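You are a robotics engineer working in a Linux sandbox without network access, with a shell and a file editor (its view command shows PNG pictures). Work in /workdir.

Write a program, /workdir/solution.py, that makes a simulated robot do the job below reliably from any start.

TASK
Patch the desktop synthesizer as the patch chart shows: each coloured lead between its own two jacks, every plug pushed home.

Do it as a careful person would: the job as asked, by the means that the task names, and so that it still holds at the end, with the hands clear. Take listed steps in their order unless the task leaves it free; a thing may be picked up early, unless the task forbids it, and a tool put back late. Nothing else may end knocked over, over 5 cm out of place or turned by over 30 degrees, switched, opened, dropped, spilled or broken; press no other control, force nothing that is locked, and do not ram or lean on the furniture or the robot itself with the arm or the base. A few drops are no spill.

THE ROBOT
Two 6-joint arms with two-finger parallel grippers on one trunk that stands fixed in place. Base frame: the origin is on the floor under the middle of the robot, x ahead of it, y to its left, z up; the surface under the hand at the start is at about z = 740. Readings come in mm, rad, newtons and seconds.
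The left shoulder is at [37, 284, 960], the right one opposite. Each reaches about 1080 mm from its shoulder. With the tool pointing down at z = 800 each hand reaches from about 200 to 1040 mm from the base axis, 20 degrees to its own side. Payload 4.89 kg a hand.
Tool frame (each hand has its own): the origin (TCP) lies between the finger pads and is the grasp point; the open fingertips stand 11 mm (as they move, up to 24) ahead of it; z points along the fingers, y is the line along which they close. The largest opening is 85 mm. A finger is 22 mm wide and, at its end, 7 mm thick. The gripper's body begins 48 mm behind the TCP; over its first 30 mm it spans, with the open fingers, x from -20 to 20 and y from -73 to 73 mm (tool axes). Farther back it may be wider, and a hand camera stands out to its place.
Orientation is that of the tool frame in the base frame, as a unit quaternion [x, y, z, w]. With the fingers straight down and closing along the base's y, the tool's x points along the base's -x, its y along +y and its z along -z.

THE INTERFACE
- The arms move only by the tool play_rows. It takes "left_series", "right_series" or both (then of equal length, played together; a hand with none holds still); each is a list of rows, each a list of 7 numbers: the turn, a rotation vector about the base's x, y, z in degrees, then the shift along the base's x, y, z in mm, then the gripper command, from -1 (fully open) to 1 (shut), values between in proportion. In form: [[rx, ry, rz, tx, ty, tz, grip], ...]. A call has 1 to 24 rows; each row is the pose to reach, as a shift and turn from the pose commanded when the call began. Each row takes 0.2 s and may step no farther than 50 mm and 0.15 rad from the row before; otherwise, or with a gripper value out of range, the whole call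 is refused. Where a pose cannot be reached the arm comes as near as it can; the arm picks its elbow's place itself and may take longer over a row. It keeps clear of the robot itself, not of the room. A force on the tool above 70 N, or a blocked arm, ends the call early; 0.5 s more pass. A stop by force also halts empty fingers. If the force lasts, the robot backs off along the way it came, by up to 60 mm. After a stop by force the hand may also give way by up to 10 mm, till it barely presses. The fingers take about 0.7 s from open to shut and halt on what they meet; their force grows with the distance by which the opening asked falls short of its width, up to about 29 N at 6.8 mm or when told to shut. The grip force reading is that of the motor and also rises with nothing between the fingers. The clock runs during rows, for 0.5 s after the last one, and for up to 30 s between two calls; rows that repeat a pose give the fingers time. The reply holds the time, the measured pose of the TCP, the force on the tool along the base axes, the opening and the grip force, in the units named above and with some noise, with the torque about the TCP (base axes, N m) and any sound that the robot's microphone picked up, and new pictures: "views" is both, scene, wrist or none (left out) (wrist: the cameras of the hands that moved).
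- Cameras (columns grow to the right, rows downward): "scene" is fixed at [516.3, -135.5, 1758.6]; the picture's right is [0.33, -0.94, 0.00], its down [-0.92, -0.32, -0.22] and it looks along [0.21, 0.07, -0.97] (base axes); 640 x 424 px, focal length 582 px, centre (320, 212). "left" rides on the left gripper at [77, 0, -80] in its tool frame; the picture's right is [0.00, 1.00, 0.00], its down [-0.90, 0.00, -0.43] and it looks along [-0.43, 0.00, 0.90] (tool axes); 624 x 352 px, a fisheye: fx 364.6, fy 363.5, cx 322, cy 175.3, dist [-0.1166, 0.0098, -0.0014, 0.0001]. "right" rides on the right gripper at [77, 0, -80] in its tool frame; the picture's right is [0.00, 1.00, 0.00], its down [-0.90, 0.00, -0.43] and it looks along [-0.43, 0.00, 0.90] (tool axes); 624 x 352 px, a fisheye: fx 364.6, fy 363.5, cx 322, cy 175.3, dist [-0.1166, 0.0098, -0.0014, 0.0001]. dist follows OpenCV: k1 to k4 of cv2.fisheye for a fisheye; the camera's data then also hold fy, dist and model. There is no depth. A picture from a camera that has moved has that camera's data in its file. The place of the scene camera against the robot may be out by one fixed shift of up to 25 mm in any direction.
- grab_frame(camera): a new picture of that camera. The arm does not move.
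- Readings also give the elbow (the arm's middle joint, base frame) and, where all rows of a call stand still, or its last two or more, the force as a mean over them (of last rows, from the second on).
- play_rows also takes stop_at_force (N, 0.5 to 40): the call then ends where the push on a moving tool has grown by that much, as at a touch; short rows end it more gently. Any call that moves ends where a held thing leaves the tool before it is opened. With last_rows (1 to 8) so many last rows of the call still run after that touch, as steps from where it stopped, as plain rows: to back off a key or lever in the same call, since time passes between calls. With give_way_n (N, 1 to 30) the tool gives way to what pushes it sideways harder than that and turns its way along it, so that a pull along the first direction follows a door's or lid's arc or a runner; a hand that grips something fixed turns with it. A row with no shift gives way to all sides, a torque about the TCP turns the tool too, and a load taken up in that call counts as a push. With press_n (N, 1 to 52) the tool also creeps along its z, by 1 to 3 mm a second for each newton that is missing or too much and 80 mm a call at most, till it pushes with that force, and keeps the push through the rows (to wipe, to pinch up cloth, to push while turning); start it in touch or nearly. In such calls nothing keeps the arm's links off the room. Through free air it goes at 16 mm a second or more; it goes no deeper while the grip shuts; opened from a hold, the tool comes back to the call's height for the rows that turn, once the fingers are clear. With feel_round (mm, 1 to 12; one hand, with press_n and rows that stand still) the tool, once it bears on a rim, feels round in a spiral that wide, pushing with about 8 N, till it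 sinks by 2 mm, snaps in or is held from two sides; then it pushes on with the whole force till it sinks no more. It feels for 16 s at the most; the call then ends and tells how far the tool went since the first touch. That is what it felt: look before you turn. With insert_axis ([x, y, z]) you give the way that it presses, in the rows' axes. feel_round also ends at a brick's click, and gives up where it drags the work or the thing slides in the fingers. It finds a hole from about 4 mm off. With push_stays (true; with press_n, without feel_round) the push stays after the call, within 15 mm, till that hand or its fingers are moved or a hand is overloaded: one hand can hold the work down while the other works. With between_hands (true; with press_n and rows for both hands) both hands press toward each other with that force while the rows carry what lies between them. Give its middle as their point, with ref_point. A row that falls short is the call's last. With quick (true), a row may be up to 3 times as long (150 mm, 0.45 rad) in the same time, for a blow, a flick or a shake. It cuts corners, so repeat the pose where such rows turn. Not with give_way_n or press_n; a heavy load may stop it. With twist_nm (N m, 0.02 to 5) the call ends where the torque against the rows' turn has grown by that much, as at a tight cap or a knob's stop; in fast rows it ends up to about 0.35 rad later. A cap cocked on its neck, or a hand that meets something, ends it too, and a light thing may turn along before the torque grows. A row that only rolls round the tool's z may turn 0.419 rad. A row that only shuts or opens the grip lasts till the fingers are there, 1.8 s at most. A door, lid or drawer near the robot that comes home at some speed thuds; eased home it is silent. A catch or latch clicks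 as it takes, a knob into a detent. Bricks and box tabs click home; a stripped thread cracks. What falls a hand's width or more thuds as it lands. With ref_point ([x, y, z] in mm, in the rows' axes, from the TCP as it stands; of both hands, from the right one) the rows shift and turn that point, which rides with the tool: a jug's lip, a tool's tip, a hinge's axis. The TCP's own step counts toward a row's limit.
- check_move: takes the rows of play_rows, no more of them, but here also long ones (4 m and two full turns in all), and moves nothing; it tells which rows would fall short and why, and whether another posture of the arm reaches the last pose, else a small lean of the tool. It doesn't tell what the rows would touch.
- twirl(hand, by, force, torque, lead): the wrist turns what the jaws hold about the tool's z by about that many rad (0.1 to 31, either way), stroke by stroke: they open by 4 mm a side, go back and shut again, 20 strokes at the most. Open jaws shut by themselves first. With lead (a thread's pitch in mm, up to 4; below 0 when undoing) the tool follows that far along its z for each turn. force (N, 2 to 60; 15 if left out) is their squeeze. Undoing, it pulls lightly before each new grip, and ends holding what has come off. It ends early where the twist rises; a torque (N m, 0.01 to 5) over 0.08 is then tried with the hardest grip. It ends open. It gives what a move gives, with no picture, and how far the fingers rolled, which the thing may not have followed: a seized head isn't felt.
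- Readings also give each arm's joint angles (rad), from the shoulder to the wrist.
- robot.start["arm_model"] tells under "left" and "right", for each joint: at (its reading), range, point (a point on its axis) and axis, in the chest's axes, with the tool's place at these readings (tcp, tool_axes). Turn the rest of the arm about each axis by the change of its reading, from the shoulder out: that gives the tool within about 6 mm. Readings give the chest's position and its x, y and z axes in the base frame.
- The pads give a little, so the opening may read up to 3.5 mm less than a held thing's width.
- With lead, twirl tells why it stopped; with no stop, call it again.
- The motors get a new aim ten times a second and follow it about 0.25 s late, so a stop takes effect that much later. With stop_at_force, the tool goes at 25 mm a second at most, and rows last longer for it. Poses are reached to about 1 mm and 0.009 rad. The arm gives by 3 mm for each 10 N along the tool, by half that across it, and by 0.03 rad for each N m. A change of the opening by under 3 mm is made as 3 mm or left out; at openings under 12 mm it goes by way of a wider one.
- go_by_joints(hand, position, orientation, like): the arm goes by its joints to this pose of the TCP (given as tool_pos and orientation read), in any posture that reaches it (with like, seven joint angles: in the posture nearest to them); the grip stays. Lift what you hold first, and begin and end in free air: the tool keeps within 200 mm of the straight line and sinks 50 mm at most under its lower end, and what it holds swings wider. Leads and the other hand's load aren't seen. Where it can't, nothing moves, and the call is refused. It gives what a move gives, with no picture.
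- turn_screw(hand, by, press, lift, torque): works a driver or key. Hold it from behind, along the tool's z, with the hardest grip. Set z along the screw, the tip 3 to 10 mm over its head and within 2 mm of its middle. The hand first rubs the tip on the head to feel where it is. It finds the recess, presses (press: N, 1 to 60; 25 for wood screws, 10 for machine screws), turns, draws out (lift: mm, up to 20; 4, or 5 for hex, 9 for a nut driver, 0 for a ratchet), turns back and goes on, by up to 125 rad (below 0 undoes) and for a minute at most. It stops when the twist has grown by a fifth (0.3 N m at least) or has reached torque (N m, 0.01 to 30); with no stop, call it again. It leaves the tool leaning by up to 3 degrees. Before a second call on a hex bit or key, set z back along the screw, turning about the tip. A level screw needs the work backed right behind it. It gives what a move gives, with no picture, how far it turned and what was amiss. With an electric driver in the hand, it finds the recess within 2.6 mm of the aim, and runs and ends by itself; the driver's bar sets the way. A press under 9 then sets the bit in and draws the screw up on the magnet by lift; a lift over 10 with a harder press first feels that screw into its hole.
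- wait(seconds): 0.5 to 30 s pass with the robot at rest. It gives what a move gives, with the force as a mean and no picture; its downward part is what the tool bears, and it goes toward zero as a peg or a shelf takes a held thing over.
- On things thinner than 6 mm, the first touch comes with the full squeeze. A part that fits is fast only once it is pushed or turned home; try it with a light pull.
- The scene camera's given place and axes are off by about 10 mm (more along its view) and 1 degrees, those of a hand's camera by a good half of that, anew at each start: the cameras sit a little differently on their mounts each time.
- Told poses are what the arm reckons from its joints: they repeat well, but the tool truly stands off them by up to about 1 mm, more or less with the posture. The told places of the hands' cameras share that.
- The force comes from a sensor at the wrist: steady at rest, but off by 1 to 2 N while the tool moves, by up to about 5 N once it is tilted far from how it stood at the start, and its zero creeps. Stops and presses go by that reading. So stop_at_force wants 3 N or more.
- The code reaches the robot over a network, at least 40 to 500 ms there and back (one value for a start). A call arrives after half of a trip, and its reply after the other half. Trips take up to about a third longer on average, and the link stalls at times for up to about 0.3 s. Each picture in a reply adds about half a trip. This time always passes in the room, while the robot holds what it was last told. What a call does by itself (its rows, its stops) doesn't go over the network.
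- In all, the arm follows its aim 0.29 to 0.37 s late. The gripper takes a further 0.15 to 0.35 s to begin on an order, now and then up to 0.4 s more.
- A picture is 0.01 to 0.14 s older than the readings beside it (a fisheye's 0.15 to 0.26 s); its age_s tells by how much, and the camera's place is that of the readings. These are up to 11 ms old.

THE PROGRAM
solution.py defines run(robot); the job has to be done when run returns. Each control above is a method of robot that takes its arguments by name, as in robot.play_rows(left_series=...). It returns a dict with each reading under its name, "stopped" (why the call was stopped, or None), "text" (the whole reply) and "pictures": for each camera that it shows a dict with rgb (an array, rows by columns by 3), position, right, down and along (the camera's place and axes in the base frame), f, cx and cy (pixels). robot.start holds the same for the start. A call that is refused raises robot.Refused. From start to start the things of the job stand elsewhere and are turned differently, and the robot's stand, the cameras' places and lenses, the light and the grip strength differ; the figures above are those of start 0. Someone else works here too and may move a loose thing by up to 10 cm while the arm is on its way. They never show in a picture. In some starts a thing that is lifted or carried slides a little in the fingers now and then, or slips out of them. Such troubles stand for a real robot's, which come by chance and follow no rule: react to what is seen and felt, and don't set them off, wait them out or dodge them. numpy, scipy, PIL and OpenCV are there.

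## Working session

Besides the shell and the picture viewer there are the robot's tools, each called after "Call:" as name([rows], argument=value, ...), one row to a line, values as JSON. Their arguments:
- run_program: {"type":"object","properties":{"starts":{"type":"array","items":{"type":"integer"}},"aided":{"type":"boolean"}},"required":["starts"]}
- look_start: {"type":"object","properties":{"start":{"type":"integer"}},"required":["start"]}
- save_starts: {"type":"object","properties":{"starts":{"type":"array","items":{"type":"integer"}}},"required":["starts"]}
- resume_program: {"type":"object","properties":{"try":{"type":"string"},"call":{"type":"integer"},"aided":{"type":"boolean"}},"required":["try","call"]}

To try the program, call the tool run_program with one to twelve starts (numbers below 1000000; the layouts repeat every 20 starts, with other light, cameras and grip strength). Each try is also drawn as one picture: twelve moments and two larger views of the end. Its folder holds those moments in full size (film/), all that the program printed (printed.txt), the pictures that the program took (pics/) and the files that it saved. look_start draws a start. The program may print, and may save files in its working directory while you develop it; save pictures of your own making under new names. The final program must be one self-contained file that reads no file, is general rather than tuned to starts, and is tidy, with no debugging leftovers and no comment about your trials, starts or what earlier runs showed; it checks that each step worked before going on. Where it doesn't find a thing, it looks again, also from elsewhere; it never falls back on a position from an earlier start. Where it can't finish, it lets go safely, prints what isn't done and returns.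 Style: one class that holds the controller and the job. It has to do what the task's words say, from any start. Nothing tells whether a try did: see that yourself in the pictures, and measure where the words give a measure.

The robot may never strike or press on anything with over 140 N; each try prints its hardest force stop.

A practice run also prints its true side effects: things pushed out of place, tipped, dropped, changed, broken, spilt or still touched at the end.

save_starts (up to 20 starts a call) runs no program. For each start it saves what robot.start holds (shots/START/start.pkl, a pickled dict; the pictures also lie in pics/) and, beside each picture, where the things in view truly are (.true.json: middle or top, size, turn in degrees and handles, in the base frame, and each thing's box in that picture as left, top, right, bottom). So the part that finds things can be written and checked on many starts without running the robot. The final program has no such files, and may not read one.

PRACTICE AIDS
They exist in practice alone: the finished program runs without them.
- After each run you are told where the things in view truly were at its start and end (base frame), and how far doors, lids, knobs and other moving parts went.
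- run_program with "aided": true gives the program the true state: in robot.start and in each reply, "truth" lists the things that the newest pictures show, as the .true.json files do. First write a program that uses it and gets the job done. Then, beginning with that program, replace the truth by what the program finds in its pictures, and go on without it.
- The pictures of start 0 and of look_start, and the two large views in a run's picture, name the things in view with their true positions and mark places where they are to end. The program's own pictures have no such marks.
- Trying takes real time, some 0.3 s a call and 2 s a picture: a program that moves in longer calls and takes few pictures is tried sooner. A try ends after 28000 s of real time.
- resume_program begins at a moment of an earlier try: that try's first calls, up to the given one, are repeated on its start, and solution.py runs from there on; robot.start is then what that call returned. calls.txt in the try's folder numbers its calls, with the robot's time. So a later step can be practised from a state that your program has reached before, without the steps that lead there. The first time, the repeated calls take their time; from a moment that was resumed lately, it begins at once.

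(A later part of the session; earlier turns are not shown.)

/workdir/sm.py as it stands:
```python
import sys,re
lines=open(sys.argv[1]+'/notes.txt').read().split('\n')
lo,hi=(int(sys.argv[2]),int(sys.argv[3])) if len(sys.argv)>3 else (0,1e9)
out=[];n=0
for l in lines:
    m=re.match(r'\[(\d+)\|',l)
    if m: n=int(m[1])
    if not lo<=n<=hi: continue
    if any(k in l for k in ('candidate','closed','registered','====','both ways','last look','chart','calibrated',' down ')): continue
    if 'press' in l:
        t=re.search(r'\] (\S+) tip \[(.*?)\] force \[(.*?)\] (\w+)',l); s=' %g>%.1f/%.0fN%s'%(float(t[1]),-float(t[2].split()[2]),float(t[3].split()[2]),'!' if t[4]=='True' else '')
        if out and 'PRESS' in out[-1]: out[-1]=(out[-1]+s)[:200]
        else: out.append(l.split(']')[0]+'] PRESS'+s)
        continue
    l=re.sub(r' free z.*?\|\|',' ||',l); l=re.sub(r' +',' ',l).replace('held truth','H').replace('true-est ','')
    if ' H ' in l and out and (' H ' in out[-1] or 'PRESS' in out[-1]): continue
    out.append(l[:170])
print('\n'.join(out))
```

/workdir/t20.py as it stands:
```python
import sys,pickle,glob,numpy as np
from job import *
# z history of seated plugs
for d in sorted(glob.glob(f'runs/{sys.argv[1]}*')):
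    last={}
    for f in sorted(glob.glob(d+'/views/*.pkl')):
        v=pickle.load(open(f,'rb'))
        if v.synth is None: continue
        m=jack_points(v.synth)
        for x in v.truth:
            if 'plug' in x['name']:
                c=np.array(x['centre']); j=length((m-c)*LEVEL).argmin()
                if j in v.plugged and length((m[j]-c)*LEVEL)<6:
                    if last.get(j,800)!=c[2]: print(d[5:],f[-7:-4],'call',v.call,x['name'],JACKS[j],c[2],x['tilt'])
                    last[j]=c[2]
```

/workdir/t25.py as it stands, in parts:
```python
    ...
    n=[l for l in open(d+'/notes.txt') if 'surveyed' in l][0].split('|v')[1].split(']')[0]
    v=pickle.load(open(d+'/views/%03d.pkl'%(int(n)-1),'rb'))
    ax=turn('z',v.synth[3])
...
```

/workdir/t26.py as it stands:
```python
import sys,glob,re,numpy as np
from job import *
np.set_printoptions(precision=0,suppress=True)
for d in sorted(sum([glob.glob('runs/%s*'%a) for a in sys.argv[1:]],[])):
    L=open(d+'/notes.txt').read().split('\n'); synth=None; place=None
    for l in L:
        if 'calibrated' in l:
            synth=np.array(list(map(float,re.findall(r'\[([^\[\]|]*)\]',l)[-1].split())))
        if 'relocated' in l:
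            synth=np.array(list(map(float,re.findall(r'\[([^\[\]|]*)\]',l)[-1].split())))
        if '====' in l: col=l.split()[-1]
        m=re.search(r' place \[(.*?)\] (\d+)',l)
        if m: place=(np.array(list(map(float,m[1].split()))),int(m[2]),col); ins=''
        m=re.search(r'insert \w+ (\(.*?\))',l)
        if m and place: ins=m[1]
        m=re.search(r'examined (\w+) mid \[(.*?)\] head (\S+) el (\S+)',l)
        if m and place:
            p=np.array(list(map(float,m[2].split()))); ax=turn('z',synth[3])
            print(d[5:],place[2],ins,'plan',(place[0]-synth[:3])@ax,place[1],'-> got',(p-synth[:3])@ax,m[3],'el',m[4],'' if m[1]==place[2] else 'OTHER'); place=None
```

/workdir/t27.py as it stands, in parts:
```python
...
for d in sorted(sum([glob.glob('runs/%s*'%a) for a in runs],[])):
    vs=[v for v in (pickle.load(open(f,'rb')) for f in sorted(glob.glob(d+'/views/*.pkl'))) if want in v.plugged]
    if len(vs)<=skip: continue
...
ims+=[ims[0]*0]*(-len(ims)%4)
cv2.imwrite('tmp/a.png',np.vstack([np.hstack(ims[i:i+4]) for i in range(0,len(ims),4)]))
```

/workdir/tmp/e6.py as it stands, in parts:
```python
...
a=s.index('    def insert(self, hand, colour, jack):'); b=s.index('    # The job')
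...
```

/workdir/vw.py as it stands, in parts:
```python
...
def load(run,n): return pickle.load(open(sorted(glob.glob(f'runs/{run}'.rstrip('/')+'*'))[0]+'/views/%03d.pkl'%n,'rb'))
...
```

Call:
run_program(starts=[60,62,64,65,67,68,69,71,73,74,77,78], aided=true)

```text
start 60: the program ran to its end; ended at 1131 s after 464 calls; force stops 0; side effects: none; picture: runs/025_start60/film.png
truly, at the start (base frame, mm): red synth lead middle [783.0, -330.0, 742.0]; red mini plug middle [665.0, -354.0, 746.0], turned 111.0 degrees; red mini plug middle [680.0, -391.0, 746.0], turned 111.0 degrees; blue synth lead middle [722.0, 114.0, 742.0]; blue mini plug middle [607.0, 131.0, 746.0], turned 82.0 degrees; blue mini plug middle [602.0, 91.0, 746.0], turned 82.0 degrees; yellow synth lead middle [836.0, -480.0, 742.0]; yellow mini plug middle [725.0, -435.0, 746.0], turned 77.0 degrees; yellow mini plug middle [716.0, -474.0, 746.0], turned 77.0 degrees; green synth lead middle [800.0, 68.0, 742.0]; green mini plug middle [681.0, 86.0, 746.0], turned 91.0 degrees; green mini plug middle [682.0, 46.0, 746.0], turned 91.0 degrees; white synth lead middle [726.0, 255.0, 742.0]; white mini plug middle [607.0, 248.0, 746.0], turned 103.0 degrees; white mini plug middle [616.0, 209.0, 746.0], turned 103.0 degrees; desktop synthesizer middle [735.0, -156.0, 772.0], turned -86.0 degrees
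truly, at the end (base frame, mm): red synth lead middle [779.0, -25.0, 816.0]; red mini plug middle [715.0, -31.0, 800.0], turned -81.0 degrees; red mini plug middle [718.0, -73.0, 800.0], turned 97.0 degrees; blue synth lead middle [762.0, -75.0, 831.0]; blue mini plug middle [723.0, -157.0, 800.0], turned 98.0 degrees; blue mini plug middle [667.0, -34.0, 800.0], turned -96.0 degrees; yellow synth lead middle [746.0, -108.0, 830.0]; yellow mini plug middle [670.0, -76.0, 800.0], turned -7.0 degrees; yellow mini plug middle [726.0, -199.0, 800.0], turned 96.0 degrees; green synth lead middle [759.0, -168.0, 838.0]; green mini plug middle [678.0, -202.0, 800.0], turned 94.0 degrees; green mini plug middle [728.0, -241.0, 800.0], turned 162.0 degrees; white synth lead middle [748.0, -194.0, 848.0]; white mini plug middle [680.0, -244.0, 800.0], turned 84.0 degrees; white mini plug middle [675.0, -160.0, 800.0], turned 94.0 degrees; valve middle [611.0, 370.0, 791.0], turned -90.0 degrees
All leads are patched.
clock 1130.9 real 2161

start 62: the program ran to its end; ended at 1407 s after 523 calls; force stops 0; side effects: none; picture: runs/025_start62/film.png
truly, at the start (base frame, mm): red synth lead middle [775.0, -248.0, 742.0]; red mini plug middle [678.0, -178.0, 746.0], turned 64.0 degrees; red mini plug middle [661.0, -214.0, 746.0], turned 64.0 degrees; blue synth lead middle [639.0, 293.0, 744.0]; blue mini plug middle [553.0, 372.0, 746.0], turned 53.0 degrees; blue mini plug middle [529.0, 340.0, 746.0], turned 53.0 degrees; yellow synth lead middle [671.0, -166.0, 744.0]; yellow mini plug middle [553.0, -161.0, 746.0], turned 96.0 degrees; yellow mini plug middle [557.0, -201.0, 746.0], turned 96.0 degrees; green synth lead middle [748.0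, 356.0, 742.0]; green mini plug middle [629.0, 357.0, 746.0], turned 99.0 degrees; green mini plug middle [635.0, 317.0, 746.0], turned 99.0 degrees; white synth lead middle [673.0, 434.0, 742.0]; white mini plug middle [556.0, 455.0, 746.0], turned 90.0 degrees; white mini plug middle [555.0, 415.0, 746.0], turned 90.0 degrees; valve middle [581.0, 570.0, 791.0], turned -90.0 degrees
truly, at the end (base frame, mm): red synth lead middle [594.0, 193.0, 802.0]; red mini plug middle [597.0, 179.0, 800.0], turned -88.0 degrees; red mini plug middle [604.0, 138.0, 800.0], turned 5.0 degrees; blue synth lead middle [616.0, 161.0, 830.0]; blue mini plug middle [550.0, 171.0, 800.0], turned 90.0 degrees; blue mini plug middle [618.0, 55.0, 800.0], turned 100.0 degrees; yellow synth lead middle [646.0, 104.0, 826.0]; yellow mini plug middle [557.0, 130.0, 800.0], turned -31.0 degrees; yellow mini plug middle [625.0, 13.0, 800.0], turned 109.0 degrees; green synth lead middle [652.0, 49.0, 834.0]; green mini plug middle [577.0, 5.0, 800.0], turned 99.0 degrees; green mini plug middle [632.0, -28.0, 800.0], turned 149.0 degrees; white synth lead middle [580.0, 48.0, 826.0]; white mini plug middle [585.0, -36.0, 800.0], turned -73.0 degrees; white mini plug middle [571.0, 47.0, 800.0], turned 99.0 degrees; valve middle [511.0, 570.0, 791.0], turned -90.0 degrees
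All leads are patched.
clock 1406.4 real 2606

start 64: the program ran to its end; ended at 1279 s after 497 calls; force stops 0; side effects: none; picture: runs/025_start64/film.png
truly, at the start (base frame, mm): red synth lead middle [772.0, -391.0, 742.0]; red mini plug middle [658.0, -363.0, 746.0], turned 82.0 degrees; red mini plug middle [652.0, -403.0, 746.0], turned 82.0 degrees; blue synth lead middle [885.0, 162.0, 743.0]; blue mini plug middle [765.0, 171.0, 746.0], turned 95.0 degrees; blue mini plug middle [769.0, 132.0, 746.0], turned 99.0 degrees; yellow synth lead middle [890.0, -463.0, 742.0]; yellow mini plug middle [775.0, -429.0, 746.0], turned 83.0 degrees; yellow mini plug middle [770.0, -468.0, 746.0], turned 83.0 degrees; green synth lead middle [790.0, 126.0, 742.0]; green mini plug middle [668.0, 105.0, 746.0], turned 110.0 degrees; green mini plug middle [688.0, 70.0, 746.0], turned 104.0 degrees; white synth lead middle [872.0, 242.0, 742.0]; white mini plug middle [753.0, 247.0, 746.0], turned 97.0 degrees; white mini plug middle [758.0, 207.0, 746.0], turned 97.0 degrees; valve middle [661.0, 370.0, 791.0], turned -90.0 degrees
truly, at the end (base frame, mm): red synth lead middle [857.0, -26.0, 816.0]; red mini plug middle [788.0, -22.0, 800.0], turned -65.0 degrees; red mini plug middle [792.0, -64.0, 800.0], turned 107.0 degrees; blue synth lead middle [839.0, -63.0, 829.0]; blue mini plug middle [740.0, -27.0, 800.0], turned 105.0 degrees; blue mini plug middle [800.0, -148.0, 800.0], turned 96.0 degrees; yellow synth lead middle [829.0, -101.0, 826.0]; yellow mini plug middle [744.0, -68.0, 800.0], turned -17.0 degrees; yellow mini plug middle [804.0, -189.0, 800.0], turned 101.0 degrees; green synth lead middle [827.0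, -259.0, 824.0]; green mini plug middle [756.0, -194.0, 800.0], turned 87.0 degrees; green mini plug middle [807.0, -231.0, 800.0], turned -44.0 degrees; white synth lead middle [764.0, -141.0, 824.0]; white mini plug middle [752.0, -152.0, 800.0], turned 97.0 degrees; white mini plug middle [760.0, -236.0, 800.0], turned -34.0 degrees; valve middle [661.0, 370.0, 791.0], turned -90.0 degrees
the white plug didn't go into its jack
All leads are patched.
clock 1279.4 real 2515

start 65: the program ran to its end; ended at 1443 s after 511 calls; force stops 0; side effects: none; picture: runs/025_start65/film.png
truly, at the start (base frame, mm): red synth lead middle [893.0, -365.0, 742.0]; red mini plug middle [783.0, -356.0, 746.0], turned 117.0 degrees; red mini plug middle [801.0, -391.0, 746.0], turned 117.0 degrees; blue synth lead middle [938.0, 130.0, 742.0]; blue mini plug middle [827.0, 175.0, 746.0], turned 77.0 degrees; blue mini plug middle [818.0, 134.0, 746.0], turned 79.0 degrees; yellow synth lead middle [775.0, -406.0, 742.0]; yellow mini plug middle [657.0, -391.0, 746.0], turned 123.0 degrees; yellow mini plug middle [679.0, -424.0, 746.0], turned 123.0 degrees; green synth lead middle [795.0, 160.0, 742.0]; green mini plug middle [681.0, 122.0, 746.0], turned 118.0 degrees; green mini plug middle [700.0, 87.0, 746.0], turned 118.0 degrees; white synth lead middle [903.0, 255.0, 742.0]; white mini plug middle [784.0, 261.0, 746.0], turned 96.0 degrees; white mini plug middle [788.0, 222.0, 746.0], turned 96.0 degrees; valve middle [661.0, 370.0, 791.0], turned -90.0 degrees
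truly, at the end (base frame, mm): red synth lead middle [840.0, -73.0, 831.0]; red mini plug middle [777.0, -22.0, 800.0], turned -154.0 degrees; red mini plug middle [779.0, -64.0, 800.0], turned 100.0 degrees; blue synth lead middle [821.0, -61.0, 849.0]; blue mini plug middle [783.0, -148.0, 800.0], turned 105.0 degrees; blue mini plug middle [729.0, -25.0, 800.0], turned -145.0 degrees; yellow synth lead middle [769.0, -103.0, 833.0]; yellow mini plug middle [731.0, -67.0, 800.0], turned -81.0 degrees; yellow mini plug middle [785.0, -190.0, 800.0], turned 95.0 degrees; green synth lead middle [821.0, -174.0, 841.0]; green mini plug middle [787.0, -232.0, 800.0], turned 132.0 degrees; green mini plug middle [737.0, -193.0, 800.0], turned 92.0 degrees; white synth lead middle [806.0, -185.0, 853.0]; white mini plug middle [739.0, -234.0, 800.0], turned 104.0 degrees; white mini plug middle [735.0, -151.0, 800.0], turned 94.0 degrees; brass thumb nut middle [676.0, 547.0, 905.0], turned -90.0 degrees
All leads are patched.
clock 1442.8 real 2736

start 67: the program ran to its end; ended at 1376 s after 492 calls; force stops 0; side effects: none; picture: runs/025_start67/film.png
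truly, at the start (base frame, mm): red synth lead middle [845.0, -355.0, 742.0]; red mini plug middle [732.0, -314.0, 746.0], turned 80.0 degrees; red mini plug middle [725.0, -354.0, 746.0], turned 80.0 degrees; blue synth lead middle [786.0, 170.0, 742.0]; blue mini plug middle [682.0, 229.0, 746.0], turned 70.0 degrees; blue mini plug middle [668.0, 192.0, 746.0], turned 70.0 degrees; yellow synth lead middle [736.0, -420.0, 742.0]; yellow mini plug middle [635.0, -355.0, 746.0], turned 67.0 degrees; yellow mini plug middle [619.0, -392.0, 746.0], turned 67.0 degrees; green synth lead middle [718.0, 42.0, 742.0]; green mini plug middle [629.0, 122.0, 746.0], turned 58.0 degrees; green mini plug middle [608.0, 88.0, 746.0], turned 58.0 degrees; white synth lead middle [767.0, 274.0, 742.0]; white mini plug middle [652.0, 306.0, 746.0], turned 84.0 degrees; white mini plug middle [647.0, 267.0, 746.0], turned 84.0 degrees; valve middle [611.0, 420.0, 791.0], turned -90.0 degrees
truly, at the end (base frame, mm): red synth lead middle [824.0, -31.0, 811.0]; red mini plug middle [756.0, 0.0, 800.0], turned 97.0 degrees; red mini plug middle [752.0, -42.0, 800.0], turned 97.0 degrees; blue synth lead middle [798.0, -51.0, 826.0]; blue mini plug middle [709.0, 5.0, 800.0], turned 96.0 degrees; blue mini plug middle [743.0, -125.0, 800.0], turned 86.0 degrees; yellow synth lead middle [783.0, -87.0, 833.0]; yellow mini plug middle [738.0, -167.0, 800.0], turned 92.0 degrees; yellow mini plug middle [704.0, -37.0, 800.0], turned 167.0 degrees; green synth lead middle [761.0, -198.0, 827.0]; green mini plug middle [690.0, -162.0, 800.0], turned 84.0 degrees; green mini plug middle [734.0, -209.0, 800.0], turned -56.0 degrees; white synth lead middle [762.0, -166.0, 845.0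]; white mini plug middle [686.0, -204.0, 800.0], turned 77.0 degrees; white mini plug middle [695.0, -120.0, 800.0], turned 86.0 degrees; valve middle [611.0, 420.0, 791.0], turned -90.0 degrees
All leads are patched.
clock 1375.9 real 2656

start 68: the program ran to its end; ended at 1893 s after 617 calls; force stops 0; side effects: synth white lead a on the floor; synth white lead b on the floor; picture: runs/025_start68/film.png
truly, at the start (base frame, mm): red synth lead middle [779.0, -327.0, 742.0]; red mini plug middle [661.0, -308.0, 746.0], turned 91.0 degrees; red mini plug middle [661.0, -348.0, 746.0], turned 91.0 degrees; blue synth lead middle [907.0, 150.0, 742.0]; blue mini plug middle [789.0, 169.0, 746.0], turned 90.0 degrees; blue mini plug middle [789.0, 129.0, 746.0], turned 90.0 degrees; yellow synth lead middle [923.0, -378.0, 742.0]; yellow mini plug middle [803.0, -373.0, 746.0], turned 97.0 degrees; yellow mini plug middle [808.0, -413.0, 746.0], turned 97.0 degrees; green synth lead middle [772.0, 90.0, 742.0]; green mini plug middle [659.0, 130.0, 746.0], turned 80.0 degrees; green mini plug middle [652.0, 91.0, 746.0], turned 80.0 degrees; white synth lead middle [810.0, 193.0, 742.0]; white mini plug middle [706.0, 227.0, 746.0], turned 63.0 degrees; white mini plug middle [688.0, 191.0, 746.0], turned 63.0 degrees; desktop synthesizer middle [818.0, -93.0, 772.0], turned -82.0 degrees
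truly, at the end (base frame, mm): red synth lead middle [858.0, 26.0, 811.0]; red mini plug middle [788.0, 30.0, 800.0], turned -36.0 degrees; red mini plug middle [794.0, -12.0, 800.0], turned 110.0 degrees; blue synth lead middle [830.0, -1.0, 846.0]; blue mini plug middle [806.0, -95.0, 800.0], turned 102.0 degrees; blue mini plug middle [740.0, 23.0, 800.0], turned -145.0 degrees; yellow synth lead middle [835.0, -47.0, 849.0]; yellow mini plug middle [812.0, -136.0, 800.0], turned 101.0 degrees; yellow mini plug middle [746.0, -19.0, 800.0], turned 130.0 degrees; green synth lead middle [851.0, -187.0, 829.0]; green mini plug middle [765.0, -143.0, 800.0], turned 98.0 degrees; green mini plug middle [818.0, -178.0, 800.0], turned 121.0 degrees; white synth lead middle [463.0, 280.0, 4.0]; white mini plug middle [578.0, 280.0, 6.0], turned -105.0 degrees; white mini plug middle [515.0, 203.0, 7.0], turned 173.0 degrees; brass thumb nut middle [676.0, 597.0, 905.0], turned -90.0 degrees
no white plug can be found
the white plug isn't where it was seen
the white plug isn't where it was seen
the white plug isn't where it was seen
the white plug isn't where it was seen
the white plug isn't where it was seen
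the white plug isn't where it was seen
the white plug isn't where it was seen
no white plug can be found
the white plug isn't where it was seen
the white plug isn't where it was seen
the white plug isn't where it was seen
^^^^^^^^^^^^^^^^^^^^^^^^^^^^^^^
KeyboardInterrupt: too many

clock 1893.2 real 2965

start 69: the program ran to its end; ended at 1919 s after 666 calls; force stops 1, the hardest at 70 N; side effects: none; picture: runs/025_start69/film.png
truly, at the start (base frame, mm): red synth lead middle [716.0, -159.0, 742.0]; red mini plug middle [596.0, -152.0, 746.0], turned 96.0 degrees; red mini plug middle [601.0, -191.0, 746.0], turned 96.0 degrees; blue synth lead middle [728.0, 345.0, 743.0]; blue mini plug middle [610.0, 327.0, 746.0], turned 109.0 degrees; blue mini plug middle [623.0, 289.0, 746.0], turned 109.0 degrees; yellow synth lead middle [711.0, -287.0, 742.0]; yellow mini plug middle [596.0, -256.0, 746.0], turned 85.0 degrees; yellow mini plug middle [592.0, -296.0, 746.0], turned 85.0 degrees; green synth lead middle [790.0, 192.0, 742.0]; green mini plug middle [693.0, 263.0, 746.0], turned 63.0 degrees; green mini plug middle [675.0, 227.0, 746.0], turned 63.0 degrees; white synth lead middle [819.0, 348.0, 743.0]; white mini plug middle [704.0, 380.0, 746.0], turned 83.0 degrees; white mini plug middle [700.0, 340.0, 746.0], turned 84.0 degrees; valve middle [681.0, 520.0, 791.0], turned -90.0 degrees
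truly, at the end (base frame, mm): red synth lead middle [846.0, 134.0, 815.0]; red mini plug middle [782.0, 136.0, 800.0], turned -87.0 degrees; red mini plug middle [779.0, 94.0, 800.0], turned 90.0 degrees; blue synth lead middle [792.0, 126.0, 831.0]; blue mini plug middle [733.0, 139.0, 800.0], turned 82.0 degrees; blue mini plug middle [774.0, 10.0, 800.0], turned 97.0 degrees; yellow synth lead middle [810.0, 52.0, 832.0]; yellow mini plug middle [731.0, 97.0, 800.0], turned -29.0 degrees; yellow mini plug middle [771.0, -32.0, 800.0], turned 90.0 degrees; green synth lead middle [799.0, -79.0, 829.0]; green mini plug middle [724.0, -29.0, 800.0], turned 83.0 degrees; green mini plug middle [769.0, -74.0, 800.0], turned -53.0 degrees; white synth lead middle [761.0, 118.0, 805.0]; white mini plug middle [726.0, 12.0, 800.0], turned -176.0 degrees; white mini plug middle [798.0, 181.0, 762.0], turned -31.0 degrees; valve middle [611.0, 520.0, 791.0], turned -90.0 degrees
a move fell short (stopped in row 1 (left hand): t
the left hand can't look at [747. 193. 768.]
the fingers met something beside the white plug
a move fell short (stopped in row 4 (left hand): t
the left hand can't look at [820. 185. 783.]
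the left hand can't look at [831. 184. 790.]
the left hand can't look at [830. 186. 799.]
the left hand can't look at [819. 186. 782.]
the left hand can't look at [817. 186. 785.]
the left hand can't look at [819. 185. 783.]
the left hand can't look at [820. 185. 780.]
the left hand can't look at [818. 186. 782.]
^^^^^^^^^^^^^^^^^^^^^^^^^^^^^^^
KeyboardInterrupt: too many

clock 1918.8 real 3370

start 71: the program ran to its end; ended at 1253 s after 466 calls; force stops 0; side effects: none; picture: runs/025_start71/film.png
truly, at the start (base frame, mm): red synth lead middle [788.0, -263.0, 742.0]; red mini plug middle [680.0, -211.0, 746.0], turned 74.0 degrees; red mini plug middle [669.0, -250.0, 746.0], turned 74.0 degrees; blue synth lead middle [687.0, 305.0, 742.0]; blue mini plug middle [568.0, 316.0, 746.0], turned 94.0 degrees; blue mini plug middle [571.0, 277.0, 746.0], turned 94.0 degrees; yellow synth lead middle [661.0, -210.0, 742.0]; yellow mini plug middle [544.0, -230.0, 746.0], turned 110.0 degrees; yellow mini plug middle [557.0, -268.0, 746.0], turned 110.0 degrees; green synth lead middle [700.0, 206.0, 742.0]; green mini plug middle [585.0, 239.0, 746.0], turned 83.0 degrees; green mini plug middle [580.0, 199.0, 746.0], turned 83.0 degrees; white synth lead middle [659.0, 372.0, 742.0]; white mini plug middle [542.0, 400.0, 746.0], turned 86.0 degrees; white mini plug middle [539.0, 360.0, 746.0], turned 86.0 degrees; desktop synthesizer middle [631.0, -16.0, 772.0], turned -89.0 degrees
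truly, at the end (base frame, mm): red synth lead middle [688.0, 95.0, 812.0]; red mini plug middle [617.0, 110.0, 800.0], turned -9.0 degrees; red mini plug middle [618.0, 68.0, 800.0], turned 95.0 degrees; blue synth lead middle [664.0, 64.0, 824.0]; blue mini plug middle [569.0, 109.0, 800.0], turned 72.0 degrees; blue mini plug middle [619.0, -16.0, 800.0], turned 96.0 degrees; yellow synth lead middle [654.0, 28.0, 825.0]; yellow mini plug middle [570.0, 67.0, 800.0], turned -55.0 degrees; yellow mini plug middle [620.0, -58.0, 800.0], turned 96.0 degrees; green synth lead middle [651.0, -29.0, 841.0]; green mini plug middle [572.0, -59.0, 800.0], turned 91.0 degrees; green mini plug middle [620.0, -100.0, 800.0], turned 147.0 degrees; white synth lead middle [637.0, -31.0, 840.0]; white mini plug middle [571.0, -17.0, 800.0], turned 91.0 degrees; white mini plug middle [573.0, -100.0, 800.0], turned -83.0 degrees; valve middle [511.0, 520.0, 791.0], turned -90.0 degrees
All leads are patched.
clock 1252.5 real 2369

start 73: the program ran to its end; ended at 1204 s after 501 calls; force stops 0; side effects: none; picture: runs/025_start73/film.png
truly, at the start (base frame, mm): red synth lead middle [797.0, -346.0, 742.0]; red mini plug middle [685.0, -303.0, 746.0], turned 79.0 degrees; red mini plug middle [678.0, -342.0, 746.0], turned 79.0 degrees; blue synth lead middle [940.0, 210.0, 742.0]; blue mini plug middle [826.0, 240.0, 746.0], turned 86.0 degrees; blue mini plug middle [819.0, 194.0, 746.0], turned 92.0 degrees; yellow synth lead middle [879.0, -405.0, 742.0]; yellow mini plug middle [762.0, -378.0, 746.0], turned 86.0 degrees; yellow mini plug middle [760.0, -417.0, 746.0], turned 87.0 degrees; green synth lead middle [853.0, 177.0, 743.0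]; green mini plug middle [736.0, 139.0, 746.0], turned 116.0 degrees; green mini plug middle [762.0, 107.0, 746.0], turned 116.0 degrees; white synth lead middle [768.0, 233.0, 742.0]; white mini plug middle [653.0, 264.0, 746.0], turned 84.0 degrees; white mini plug middle [649.0, 225.0, 746.0], turned 84.0 degrees; valve middle [661.0, 420.0, 791.0], turned -90.0 degrees
truly, at the end (base frame, mm): red synth lead middle [829.0, 21.0, 816.0]; red mini plug middle [761.0, 23.0, 800.0], turned -71.0 degrees; red mini plug middle [766.0, -19.0, 800.0], turned 98.0 degrees; blue synth lead middle [813.0, -15.0, 827.0]; blue mini plug middle [713.0, 17.0, 800.0], turned 75.0 degrees; blue mini plug middle [776.0, -102.0, 800.0], turned 106.0 degrees; yellow synth lead middle [804.0, -56.0, 825.0]; yellow mini plug middle [781.0, -144.0, 800.0], turned 96.0 degrees; yellow mini plug middle [718.0, -25.0, 800.0], turned 130.0 degrees; green synth lead middle [811.0, -114.0, 827.0]; green mini plug middle [733.0, -150.0, 800.0], turned -86.0 degrees; white synth lead middle [804.0, -142.0, 844.0]; white mini plug middle [739.0, -192.0, 800.0], turned 107.0 degrees; white mini plug middle [728.0, -108.0, 800.0], turned 93.0 degrees; valve middle [661.0, 420.0, 791.0], turned -90.0 degrees; valve middle [731.0, 420.0, 791.0], turned -90.0 degrees
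All leads are patched.
clock 1203.7 real 2296

start 74: the program ran to its end; ended at 1441 s after 559 calls; force stops 0; side effects: none; picture: runs/025_start74/film.png
truly, at the start (base frame, mm): red synth lead middle [831.0, -348.0, 743.0]; red mini plug middle [737.0, -273.0, 746.0], turned 61.0 degrees; red mini plug middle [718.0, -308.0, 746.0], turned 61.0 degrees; blue synth lead middle [847.0, 207.0, 742.0]; blue mini plug middle [727.0, 214.0, 746.0], turned 96.0 degrees; blue mini plug middle [731.0, 175.0, 746.0], turned 96.0 degrees; yellow synth lead middle [681.0, -320.0, 742.0]; yellow mini plug middle [564.0, -297.0, 746.0], turned 88.0 degrees; yellow mini plug middle [563.0, -337.0, 746.0], turned 88.0 degrees; green synth lead middle [719.0, 149.0, 746.0]; green mini plug middle [624.0, 209.0, 746.0], turned 55.0 degrees; green mini plug middle [601.0, 177.0, 746.0], turned 55.0 degrees; white synth lead middle [731.0, 331.0, 742.0]; white mini plug middle [613.0, 350.0, 746.0], turned 90.0 degrees; white mini plug middle [613.0, 310.0, 746.0], turned 90.0 degrees; desktop synthesizer middle [678.0, -57.0, 772.0], turned -81.0 degrees
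truly, at the end (base frame, mm): red synth lead middle [719.0, 57.0, 812.0]; red mini plug middle [646.0, 66.0, 800.0], turned -4.0 degrees; red mini plug middle [653.0, 24.0, 800.0], turned 97.0 degrees; blue synth lead middle [701.0, 25.0, 830.0]; blue mini plug middle [599.0, 58.0, 800.0], turned 37.0 degrees; blue mini plug middle [666.0, -59.0, 800.0], turned 105.0 degrees; yellow synth lead middle [688.0, -10.0, 827.0]; yellow mini plug middle [605.0, 17.0, 800.0], turned -18.0 degrees; yellow mini plug middle [673.0, -100.0, 800.0], turned 108.0 degrees; green synth lead middle [700.0, -148.0, 822.0]; green mini plug middle [679.0, -142.0, 800.0], turned 89.0 degrees; green mini plug middle [625.0, -108.0, 800.0], turned -40.0 degrees; white synth lead middle [696.0, -101.0, 843.0]; white mini plug middle [632.0, -149.0, 800.0], turned 94.0 degrees; white mini plug middle [619.0, -66.0, 800.0], turned 102.0 degrees; valve middle [561.0, 470.0, 791.0], turned -90.0 degrees
there is no free place for the green plug
there is no free place for the green plug
All leads are patched.
clock 1441.0 real 2768

start 77: the program ran to its end; ended at 1566 s after 665 calls; force stops 0; side effects: none; picture: runs/025_start77/film.png
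truly, at the start (base frame, mm): red synth lead middle [664.0, -130.0, 742.0]; red mini plug middle [547.0, -102.0, 746.0], turned 87.0 degrees; red mini plug middle [545.0, -142.0, 746.0], turned 87.0 degrees; blue synth lead middle [803.0, 338.0, 742.0]; blue mini plug middle [683.0, 331.0, 746.0], turned 103.0 degrees; blue mini plug middle [692.0, 292.0, 746.0], turned 103.0 degrees; yellow synth lead middle [814.0, -289.0, 742.0]; yellow mini plug middle [695.0, -280.0, 746.0], turned 95.0 degrees; yellow mini plug middle [698.0, -320.0, 746.0], turned 95.0 degrees; green synth lead middle [823.0, 243.0, 742.0]; green mini plug middle [704.0, 244.0, 746.0], turned 98.0 degrees; green mini plug middle [710.0, 205.0, 746.0], turned 99.0 degrees; white synth lead middle [701.0, 355.0, 742.0]; white mini plug middle [599.0, 329.0, 746.0], turned 91.0 degrees; white mini plug middle [599.0, 289.0, 746.0], turned 91.0 degrees; desktop synthesizer middle [712.0, -7.0, 772.0], turned -97.0 degrees
truly, at the end (base frame, mm): red synth lead middle [741.0, 153.0, 826.0]; red mini plug middle [714.0, 158.0, 800.0], turned 129.0 degrees; red mini plug middle [708.0, 116.0, 800.0], turned 92.0 degrees; blue synth lead middle [751.0, 110.0, 827.0]; blue mini plug middle [667.0, 165.0, 800.0], turned 38.0 degrees; blue mini plug middle [694.0, 33.0, 800.0], turned 87.0 degrees; yellow synth lead middle [735.0, 72.0, 843.0]; yellow mini plug middle [688.0, -8.0, 800.0], turned 84.0 degrees; yellow mini plug middle [660.0, 124.0, 800.0], turned -148.0 degrees; green synth lead middle [711.0, -57.0, 828.0]; green mini plug middle [640.0, -1.0, 800.0], turned 76.0 degrees; green mini plug middle [681.0, -50.0, 800.0], turned -66.0 degrees; white synth lead middle [705.0,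 7.0, 849.0]; white mini plug middle [647.0, 41.0, 800.0], turned 79.0 degrees; white mini plug middle [634.0, -42.0, 800.0], turned 144.0 degrees; valve middle [561.0, 520.0, 791.0], turned -90.0 degrees
the red plug didn't go into its jack
All leads are patched.
clock 1566.2 real 2952

start 78: the program ran to its end; ended at 1235 s after 462 calls; force stops 0; side effects: none; picture: runs/025_start78/film.png
truly, at the start (base frame, mm): red synth lead middle [848.0, -305.0, 742.0]; red mini plug middle [729.0, -288.0, 746.0], turned 91.0 degrees; red mini plug middle [730.0, -328.0, 746.0], turned 91.0 degrees; blue synth lead middle [937.0, 218.0, 743.0]; blue mini plug middle [817.0, 215.0, 746.0], turned 101.0 degrees; blue mini plug middle [826.0, 176.0, 746.0], turned 102.0 degrees; yellow synth lead middle [940.0, -428.0, 742.0]; yellow mini plug middle [835.0, -371.0, 746.0], turned 71.0 degrees; yellow mini plug middle [822.0, -408.0, 746.0], turned 71.0 degrees; green synth lead middle [857.0, 178.0, 744.0]; green mini plug middle [738.0, 163.0, 746.0], turned 103.0 degrees; green mini plug middle [750.0, 126.0, 746.0], turned 107.0 degrees; white synth lead middle [788.0, 186.0, 742.0]; white mini plug middle [687.0, 250.0, 746.0], turned 69.0 degrees; white mini plug middle [671.0, 213.0, 746.0], turned 67.0 degrees; desktop synthesizer middle [824.0, -97.0, 772.0], turned -93.0 degrees
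truly, at the end (base frame, mm): red synth lead middle [885.0, 18.0, 816.0]; red mini plug middle [819.0, 29.0, 800.0], turned -89.0 degrees; red mini plug middle [817.0, -13.0, 800.0], turned 87.0 degrees; blue synth lead middle [858.0, -13.0, 842.0]; blue mini plug middle [812.0, -97.0, 800.0], turned 85.0 degrees; blue mini plug middle [771.0, 32.0, 800.0], turned -163.0 degrees; yellow synth lead middle [845.0, -55.0, 829.0]; yellow mini plug middle [769.0, -10.0, 800.0], turned -27.0 degrees; yellow mini plug middle [809.0, -138.0, 800.0], turned 89.0 degrees; green synth lead middle [834.0, -189.0, 828.0]; green mini plug middle [761.0, -136.0, 800.0], turned 76.0 degrees; green mini plug middle [807.0, -180.0, 800.0], turned -66.0 degrees; white synth lead middle [830.0, -137.0, 857.0]; white mini plug middle [759.0, -178.0, 800.0], turned -32.0 degrees; white mini plug middle [764.0, -94.0, 800.0], turned 86.0 degrees; valve middle [661.0, 420.0, 791.0], turned -90.0 degrees
All leads are patched.
clock 1235.1 real 2441
```

```bash
cd /workdir; for d in runs/025_*; do echo "== $d: $(grep '==== advance' $d/notes.txt | awk '{print $NF}' | cut -c1 | tr -d '\n') T=$(grep -c TROUBLE $d/notes.txt) sweeps=$(grep -c sweep $d/notes.txt) $(grep pushed $d/notes.txt | awk '{print $3 substr($4,1,1)}' | tr '\n' ' ')"; done; python3 t26.py 025; python3 t20.py 025
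```

```text
== runs/025_start60: rrbbyyggww T=0 sweeps=0 13.97T 14.23T 14.16T 15.34T 13.91T 13.76T 14.06T 14.26T 14.16T 14.07T 
== runs/025_start62: rrrbbyyggww T=0 sweeps=0 14.19T 13.37T 13.95T 14.00T 14.15T 13.87T 13.96T 13.99T 13.84T 14.12T 13.87T 
== runs/025_start64: rrbbyyggwww T=1 sweeps=0 13.82T 13.77T 13.75T 14.07T 13.90T 13.96T 13.48T 13.84T 13.80T 14.20T 
== runs/025_start65: rrbbbyyggwww T=0 sweeps=0 14.13T 14.00T 14.14T 13.84T 14.01T 14.02T 14.07T 14.00T 14.12T 13.76T 
== runs/025_start67: rrbbyyggww T=0 sweeps=0 13.90T 15.32T 14.15T 14.11T 14.06T 14.06T 14.09T 13.80T 13.97T 14.12T 
== runs/025_start68: rrbbyyggwwwwwwwwwwww T=12 sweeps=0 14.88T 13.84T 13.91T 13.73T 13.88T 13.85T 14.31T 14.11T 
== runs/025_start69: rrbbyygggwwwwwwwwwwwww T=12 sweeps=0 13.61T 13.64T 14.09T 13.92T 14.23T 14.24T 14.00T 14.77T 13.86T 
== runs/025_start71: rrbbyyggww T=0 sweeps=0 13.91T 14.04T 14.14T 13.87T 13.92T 13.84T 13.88T 14.11T 13.91T 13.85T 
== runs/025_start73: rrbbbyyggww T=0 sweeps=1 13.94T 14.36T 14.24T 14.07T 14.14T 14.02T 14.25T 11.94F 13.92T 14.16T 14.28T 
== runs/025_start74: rrrbbyyggggww T=2 sweeps=0 14.72T 13.90T 13.87T 15.23T 14.81T 14.09T 14.40T 13.92T 13.69T 14.45T 14.24T 
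== runs/025_start77: rrrbbyyggwww T=1 sweeps=1 13.82T 13.90T 13.92T 13.81T 13.81T 13.77T 13.91T 14.00T 14.13T 14.08T 
== runs/025_start78: rrbbyyggww T=0 sweeps=0 13.74T 14.13T 13.80T 13.94T 14.14T 13.93T 14.20T 14.01T 14.12T 14.22T 
025_start60 red (1, 0) plan [ -45. -105.    6.] 180 -> got [-52. -78.   6.] 230 el 0.0 
025_start60 green (4, 1) plan [ -45. -105.    6.] 150 -> got [ -40. -110.    6.] 226 el 0.0 
025_start62 red (1, 0) plan [ -15. -105.    6.] 150 -> got [  33. -138.    6.] 252 el 0.0 
025_start62 red (1, 0) plan [-15. -45.   6.] 210 -> got [-65. -51.   6.] 221 el 0.0 
025_start62 blue (3, 0) plan [-15. -75.   6.] 150 -> got [-13. -50.   6.] 268 el 0.0 
025_start62 yellow (4, 0) plan [ -60. -285.  -44.] 180 -> got [ -59. -253.  -44.] 241 el 0.0 
025_start62 green (4, 1) plan [ -15. -105.    6.] 150 -> got [ -4. -96.   6.] 255 el 0.0 
025_start64 red (1, 0) plan [ -30. -105.    6.] 120 -> got [-71. -91.   6.] 211 el 0.0 
025_start64 green (4, 1) plan [-120.  255.  -44.] 210 -> got [-83. 209. -39.] 156 el -17.0 
025_start64 white  plan [-120.  240.  -44.] 270 -> got [-124.  239.  -41.] 72 el 0.3 
025_start65 red (1, 0) plan [ -30. -105.    6.] 240 -> got [   1. -175.  -27.] 224 el -53.9 
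025_start65 blue  plan [-75. 345. -44.] 150 -> got [-71. 344. -44.] 175 el 0.0 
025_start65 yellow (4, 0) plan [-105. -270.  -44.] 180 -> got [ -84. -272.  -44.] 198 el 0.0 
025_start65 green (4, 1) plan [-120.  255.  -44.] 210 -> got [ -5. 195. -29.] 125 el -43.7 
025_start65 white  plan [-75. 345. -44.] 150 -> got [-75. 344. -44.] 153 el 0.0 
025_start67 red (1, 0) plan [ -30. -105.    6.] 180 -> got [ -1. -96.   6.] 237 el 0.0 
025_start67 green (4, 1) plan [-165.  180.  -44.] 240 -> got [-142.  165.  -42.] 179 el -9.6 
025_start68 red (1, 0) plan [ -30. -105.    6.] 120 -> got [-51. -83.   6.] 202 el 0.0 
025_start68 green (4, 1) plan [-150. -255.  -44.] 180 -> got [-138. -248.  -44.] 217 el 0.0 
025_start69 red (1, 0) plan [-45. -90.   6.] 150 -> got [-42. -93.   6.] 167 el 0.0 
025_start69 green (4, 1) plan [-180.  180.  -44.] 210 -> got [-156.  162.  -39.] 164 el -21.9 
025_start69 white  plan [-180.  210.  -44.] 210 -> got [ 71. 220. -40.] 159 el 10.4 
025_start69 white  plan [-75. 315. -44.] 150 -> got [-53. 293. -44.] 168 el 0.0 
025_start71 red (1, 0) plan [ -15. -105.    6.] 180 -> got [  13. -106.    6.] 231 el 0.0 
025_start71 yellow (4, 0) plan [ -75. -270.  -44.] 180 -> got [ -70. -246.  -44.] 217 el 0.0 
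025_start71 green (4, 1) plan [ -15. -105.    6.] 120 -> got [   3. -107.    6.] 240 el 0.0 
025_start73 red (1, 0) plan [ -30. -105.    6.] 120 -> got [ -61. -124.    6.] 195 el 0.0 
025_start73 blue  plan [-45. 315. -44.] 150 -> got [-44. 314. -44.] 156 el 0.0 
025_start73 green (4, 1) plan [-150. -255.  -44.] 180 -> got [-129. -228.  -41.] 218 el -14.3 
025_start74 red (1, 0) plan [ -15. -105.    6.] 150 -> got [  27. -137.    6.] 243 el 0.0 
025_start74 red  plan [-15. -45.   6.] 180 -> got [-18. -46.   6.] 216 el 0.0 
025_start74 green (4, 1) plan [ -15. -105.    6.] 150 -> got [  32. -136.    6.] 266 el 0.0 
025_start74 green (5, 0) plan [ -45. -315.  -43.] 240 -> got [ -23. -328.  -42.] 268 el -16.9 
025_start77 red  plan [ -88. -277.  -43.] 150 -> got [ -84. -272.  -43.] 168 el 0.0 
025_start77 red (1, 0) plan [-30. -45.   6.] 150 -> got [-19. -26.   8.] 192 el -5.0 
025_start77 green (4, 1) plan [-180.  180.  -43.] 210 -> got [-150.  170.  -40.] 170 el -15.8 
025_start77 white  plan [-195.  180.  -43.] 120 -> got [-191.  178.  -43.] 118 el 0.0 
025_start78 red (1, 0) plan [ -30. -105.    6.] 120 -> got [ -18. -145.    6.] 175 el 0.0 
025_start78 green (4, 1) plan [-180.  195.  -44.] 210 -> got [-116.  178.  -40.] 171 el -17.2 
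```

```bash
cd /workdir && python3 sm.py runs/025_start68 | grep -v "PRESS\|seat z\|felt\|route 0" | cut -c1-150 | head -90
```

```text
[2|6|v1] relocated [836.9 -97.66 790. 8.23] [816.29 -89.82 790. 8.84] 13
[8|30|v6] relocated [817.79 -92.7 791.78 8.7 ] [814.35 -92.43 791.78 8.29] 14
[18|69|v15] surveyed {'red': [array([ 664., -350., 746.]), array([ 664., -310., 746.])], 'blue': [array([793., 170., 746.]), array([793., 130., 746.])
[24|94|v20] examined red mid [ 664.4 -349.6 745.9] head 181 el 0.0 sc 0.90 [0.88 0.89] || red along -1.4 side 1.6 z -0.1 tilt 90
[24|94|v20] grasp right slant 50 depth 5 side_z 0.00 cost -7.8
[29|106|v21] place [ 803.65 -202.29 796.1 ] 120 bare 1.00 rating 0.89 cost 19.43
[37|143|v21] insert red (1, 0) yaw 8.36
[40|161|v21] H red [-0.84 0.56 -1.62] tilt 1 yaw 107.00 est tilt 0.2 open 11.20
[68|205|v22] pushed 14.88 True
[80|243|v27] examined red mid [ 779.5 -183.5 796.1] head 202 el 0.0 sc 0.88 [0.87 0.86] || red along -1.4 side 0.9 z 0.1 tilt 90
[80|243|v27] grasp right slant 27 depth 5 side_z 0.00 cost -2.8
[85|255|v28] swing [0. 0. 0.]
[88|270|v28] insert red (0, 0) yaw 8.36
[91|281|v28] H red [-0.67 0.55 -1.03] tilt 13 yaw -36.00 est tilt 12.2 open 11.20
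[107|307|v29] pushed 13.84 True
[120|348|v34] examined blue mid [792. 168.9 745.9] head 181 el 0.0 sc 0.85 [0.86 0.81] || blu along -1.0 side 0.1 z -0.1 tilt 90
[120|348|v34] grasp left slant 27 depth 5 side_z 0.00 cost -2.7
[126|362|v35] insert blue (3, 0) yaw 8.36
[126|362|v35] route -3.98 (0, 150)
[130|384|v35] H blu [-0.67 -0.48 -1.97] tilt 13 yaw 98.00 est tilt 12.0 open 11.50
[146|409|v36] pushed 13.91 True
[158|450|v41] examined blue mid [724.9 121.9 749.1] head 153 el -6.4 sc 0.86 [0.82 0.88] || blu along -1.3 side -0.3 z 1.8 tilt 82
[158|450|v41] grasp left slant 39 depth 5 side_z -0.21 cost -4.7
[164|464|v42] insert blue (0, 1) yaw 8.36
[169|481|v42] H blu [ 2.27 0.27 -1.19] tilt 2 yaw -145.00 est tilt 0.2 open 11.50
[191|516|v43] pushed 13.73 True
[204|558|v48] examined yellow mid [ 806.3 -373.4 745.9] head 187 el 0.0 sc 0.85 [0.86 0.8 ] || yel along -1.2 side 0.8 z -0.1 tilt 90
[204|558|v48] grasp right slant 27 depth 5 side_z 0.00 cost -3.7
[209|570|v49] insert yellow (4, 0) yaw 8.36
[213|588|v49] H yel [ 0.59 0.71 -1.46] tilt 14 yaw 99.00 est tilt 12.1 open 11.50
[232|618|v50] pushed 13.88 True
[244|658|v55] examined yellow mid [ 801.7 -382.5 745.9] head 236 el 0.0 sc 0.83 [0.78 0.86] || yel along -0.2 side 0.6 z -0.1 tilt 90
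[244|658|v55] grasp right slant 45 depth 5 side_z 0.00 cost -7.4
[249|671|v56] swing [0. 0. 0.]
[253|691|v56] insert yellow (1, 1) yaw 8.36
[256|707|v56] H yel [ 0.39 0.75 -0.77] tilt 2 yaw 131.00 est tilt 0.2 open 11.50
[273|734|v57] pushed 13.85 True
[286|773|v62] examined green mid [661. 122.1 745.9] head 168 el 0.0 sc 0.85 [0.8 0.86] || gre along -2.1 side -0.0 z -0.1 tilt 90
[286|773|v62] grasp left slant 33 depth 5 side_z 0.00 cost -4.9
[292|788|v63] draw 141.40 29
[294|796|v63] place [ 706.73 -368.14 745.9 ] 180 bare 1.00 rating 0.96 cost 34.46
[303|839|v63] insert green (4, 1) yaw 8.36
[306|853|v63] H gre [-0.57 -0.09 -1.77] tilt 12 yaw 99.00 est tilt 6.1 open 11.50
[329|889|v64] pushed 14.31 True
[342|928|v69] examined green mid [ 718.1 -359.5 745.9] head 217 el 0.0 sc 0.88 [0.87 0.85] || gre along 0.0 side 0.9 z -0.1 tilt 90
[342|928|v69] grasp right slant 45 depth 5 side_z 0.00 cost -7.5
[347|942|v70] insert green (5, 0) yaw 38.36
[350|953|v70] H gre [-0.66 0.55 -0.7 ] tilt 1 yaw 121.00 est tilt 0.3 open 11.50
[368|982|v71] pushed 14.11 True
[389|1053|v83] TROUBLE advance no white plug can be found
[391|1062|v84] relocated [818.07 -94.04 790.2 8.36] [818.21 -92.25 790.2 8.65] 6
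[405|1117|v97] examined white mid [ 603.1 -426.5 759.9] head 285 el 41.1 sc 0.23 [0.78 0.02] || gre along 152.0 side -171.8 z -38.8 tilt 0
[405|1117|v97] TROUBLE advance the white plug isn't where it was seen
[408|1126|v98] relocated [818.21 -92.25 790.2 8.65] [818.48 -92.38 790.2 8.66] 6
[427|1198|v114] examined white mid [ 603.4 -433. 761.1] head 284 el 41.3 sc 0.23 [0.79 0.01] || gre along 158.0 side -171.0 z -37.6 tilt 0
[427|1198|v114] TROUBLE advance the white plug isn't where it was seen
[430|1206|v115] relocated [818.48 -92.38 790.2 8.66] [818.28 -92.65 790.2 8.7 ] 6
[449|1279|v131] examined white mid [ 604.5 -427.5 759.6] head 285 el 41.2 sc 0.23 [0.76 0.03] || gre along 150.0 side -173.3 z -39.0 tilt 0
[449|1279|v131] TROUBLE advance the white plug isn't where it was seen
[452|1288|v132] relocated [818.28 -92.65 790.2 8.7 ] [818.34 -92.36 790.2 8.66] 6
[471|1359|v148] examined white mid [ 605.3 -431.8 763.2] head 285 el 41.6 sc 0.21 [0.72 0. ] || gre along 156.3 side -170.3 z -35.4 tilt 0
[471|1359|v148] TROUBLE advance the white plug isn't where it was seen
[474|1368|v149] relocated [818.34 -92.36 790.2 8.66] [818.4 -92.44 790.2 8.68] 6
[493|1439|v165] examined white mid [ 603.1 -428.9 758.4] head 285 el 40.7 sc 0.23 [0.79 0.02] || gre along 152.2 side -174.9 z -40.3 tilt 0
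[493|1439|v165] TROUBLE advance the white plug isn't where it was seen
[496|1448|v166] relocated [818.4 -92.44 790.2 8.68] [818.11 -92.51 790.2 8.66] 6
[515|1518|v182] examined white mid [ 602.8 -422.6 756.7] head 285 el 41.5 sc 0.24 [0.75 0.05] || gre along 145.2 side -170.8 z -42.0 tilt 0
[515|1518|v182] TROUBLE advance the white plug isn't where it was seen
[518|1527|v183] relocated [818.11 -92.51 790.2 8.66] [818.13 -92.21 790.2 8.69] 6
[537|1599|v199] examined white mid [ 601. -418. 751.9] head 285 el 40.9 sc 0.26 [0.72 0.08] || gre along 137.9 side -174.6 z -46.8 tilt 0
[537|1599|v199] TROUBLE advance the white plug isn't where it was seen
[540|1608|v200] relocated [818.13 -92.21 790.2 8.69] [818.52 -92.6 790.2 8.67] 6
[542|1616|v201] relocated [818.52 -92.6 790.2 8.67] [818.59 -94.34 790.2 8.36] 6
[545|1625|v204] inspected [ 0 1 2 3 6 8 9 10] [0 0 0 0 3 3 0 3 0 0 0 3 3 3]
[558|1674|v216] TROUBLE advance no white plug can be found
[559|1680|v217] relocated [818.59 -94.34 790.2 8.36] [818.3 -92.54 790.2 8.61] 6
[573|1734|v230] examined white mid [ 603.1 -432.4 761.3] head 283 el 42.6 sc 0.22 [0.73 0.02] || gre along 157.4 side -162.8 z -37.3 tilt 0
[573|1734|v230] TROUBLE advance the white plug isn't where it was seen
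[576|1742|v231] relocated [818.3 -92.54 790.2 8.61] [818.51 -92.34 790.2 8.68] 6
[595|1814|v247] examined white mid [ 604.2 -431.1 761.8] head 284 el 41.7 sc 0.22 [0.74 0.02] || gre along 155.8 side -168.9 z -36.9 tilt 0
[595|1814|v247] TROUBLE advance the white plug isn't where it was seen
[598|1822|v248] relocated [818.51 -92.34 790.2 8.68] [818.42 -92.48 790.2 8.69] 6
[617|1893|v264] examined white mid [ 600.6 -426.2 753.1] head 276 el 34.6 sc 0.24 [0.68 0.07] || gre along 192.9 side -159.0 z -45.7 tilt 0
[617|1893|v264] TROUBLE advance the white plug isn't where it was seen
[617|1893|v264] Traceback (most recent call last):
 File "solution.py", line 1591, in attempt
 try: step(*a)
 ~~~~^^^^
 File "solution.py", line 1611, in advance
 return super().advance(colour)
```

```bash
cd /workdir && cat > t29.py <<'E'
import sys,glob,pickle,numpy as np,cv2
from job import *
# usage: run colour views... : truth history and montage
d='runs/'+sys.argv[1]; col=sys.argv[2]; last=None
for f in sorted(glob.glob(d+'/views/*.pkl')):
    v=pickle.load(open(f,'rb'))
    T=[(tuple(int(c) for c in x['centre'])) for x in v.truth if x['name'].startswith(col)]
    if T and T!=last and (last is None or len(T)>=len(last) or not set(T)<=set(last)): print(f[-7:-4],v.call,T); last=T
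ims=[]
for n in sys.argv[3:]:
    v=pickle.load(open(d+'/views/%03d.pkl'%int(n),'rb')); im=v.rgb[...,::-1].copy(); cv2.putText(im,n,(5,20),0,0.6,(0,255,255),2); ims.append(im)
if ims:
    ims+=[ims[0]*0]*(-len(ims)%3)
    cv2.imwrite('tmp/a.png',np.vstack([np.hstack(ims[i:i+3]) for i in range(0,len(ims),3)]))
E
python3 t29.py 025_start68 white 13 14 37 38 58 59 60 62 63 | head -30
```

```text
001 2 [(810, 193, 742), (706, 227, 746), (688, 191, 746)]
036 130 [(708, 133, 751), (662, 249, 746), (615, 190, 747)]
043 169 [(717, 51, 811), (714, 127, 748), (663, 150, 748)]
044 200 [(463, 280, 4), (578, 280, 6), (515, 203, 7)]
```

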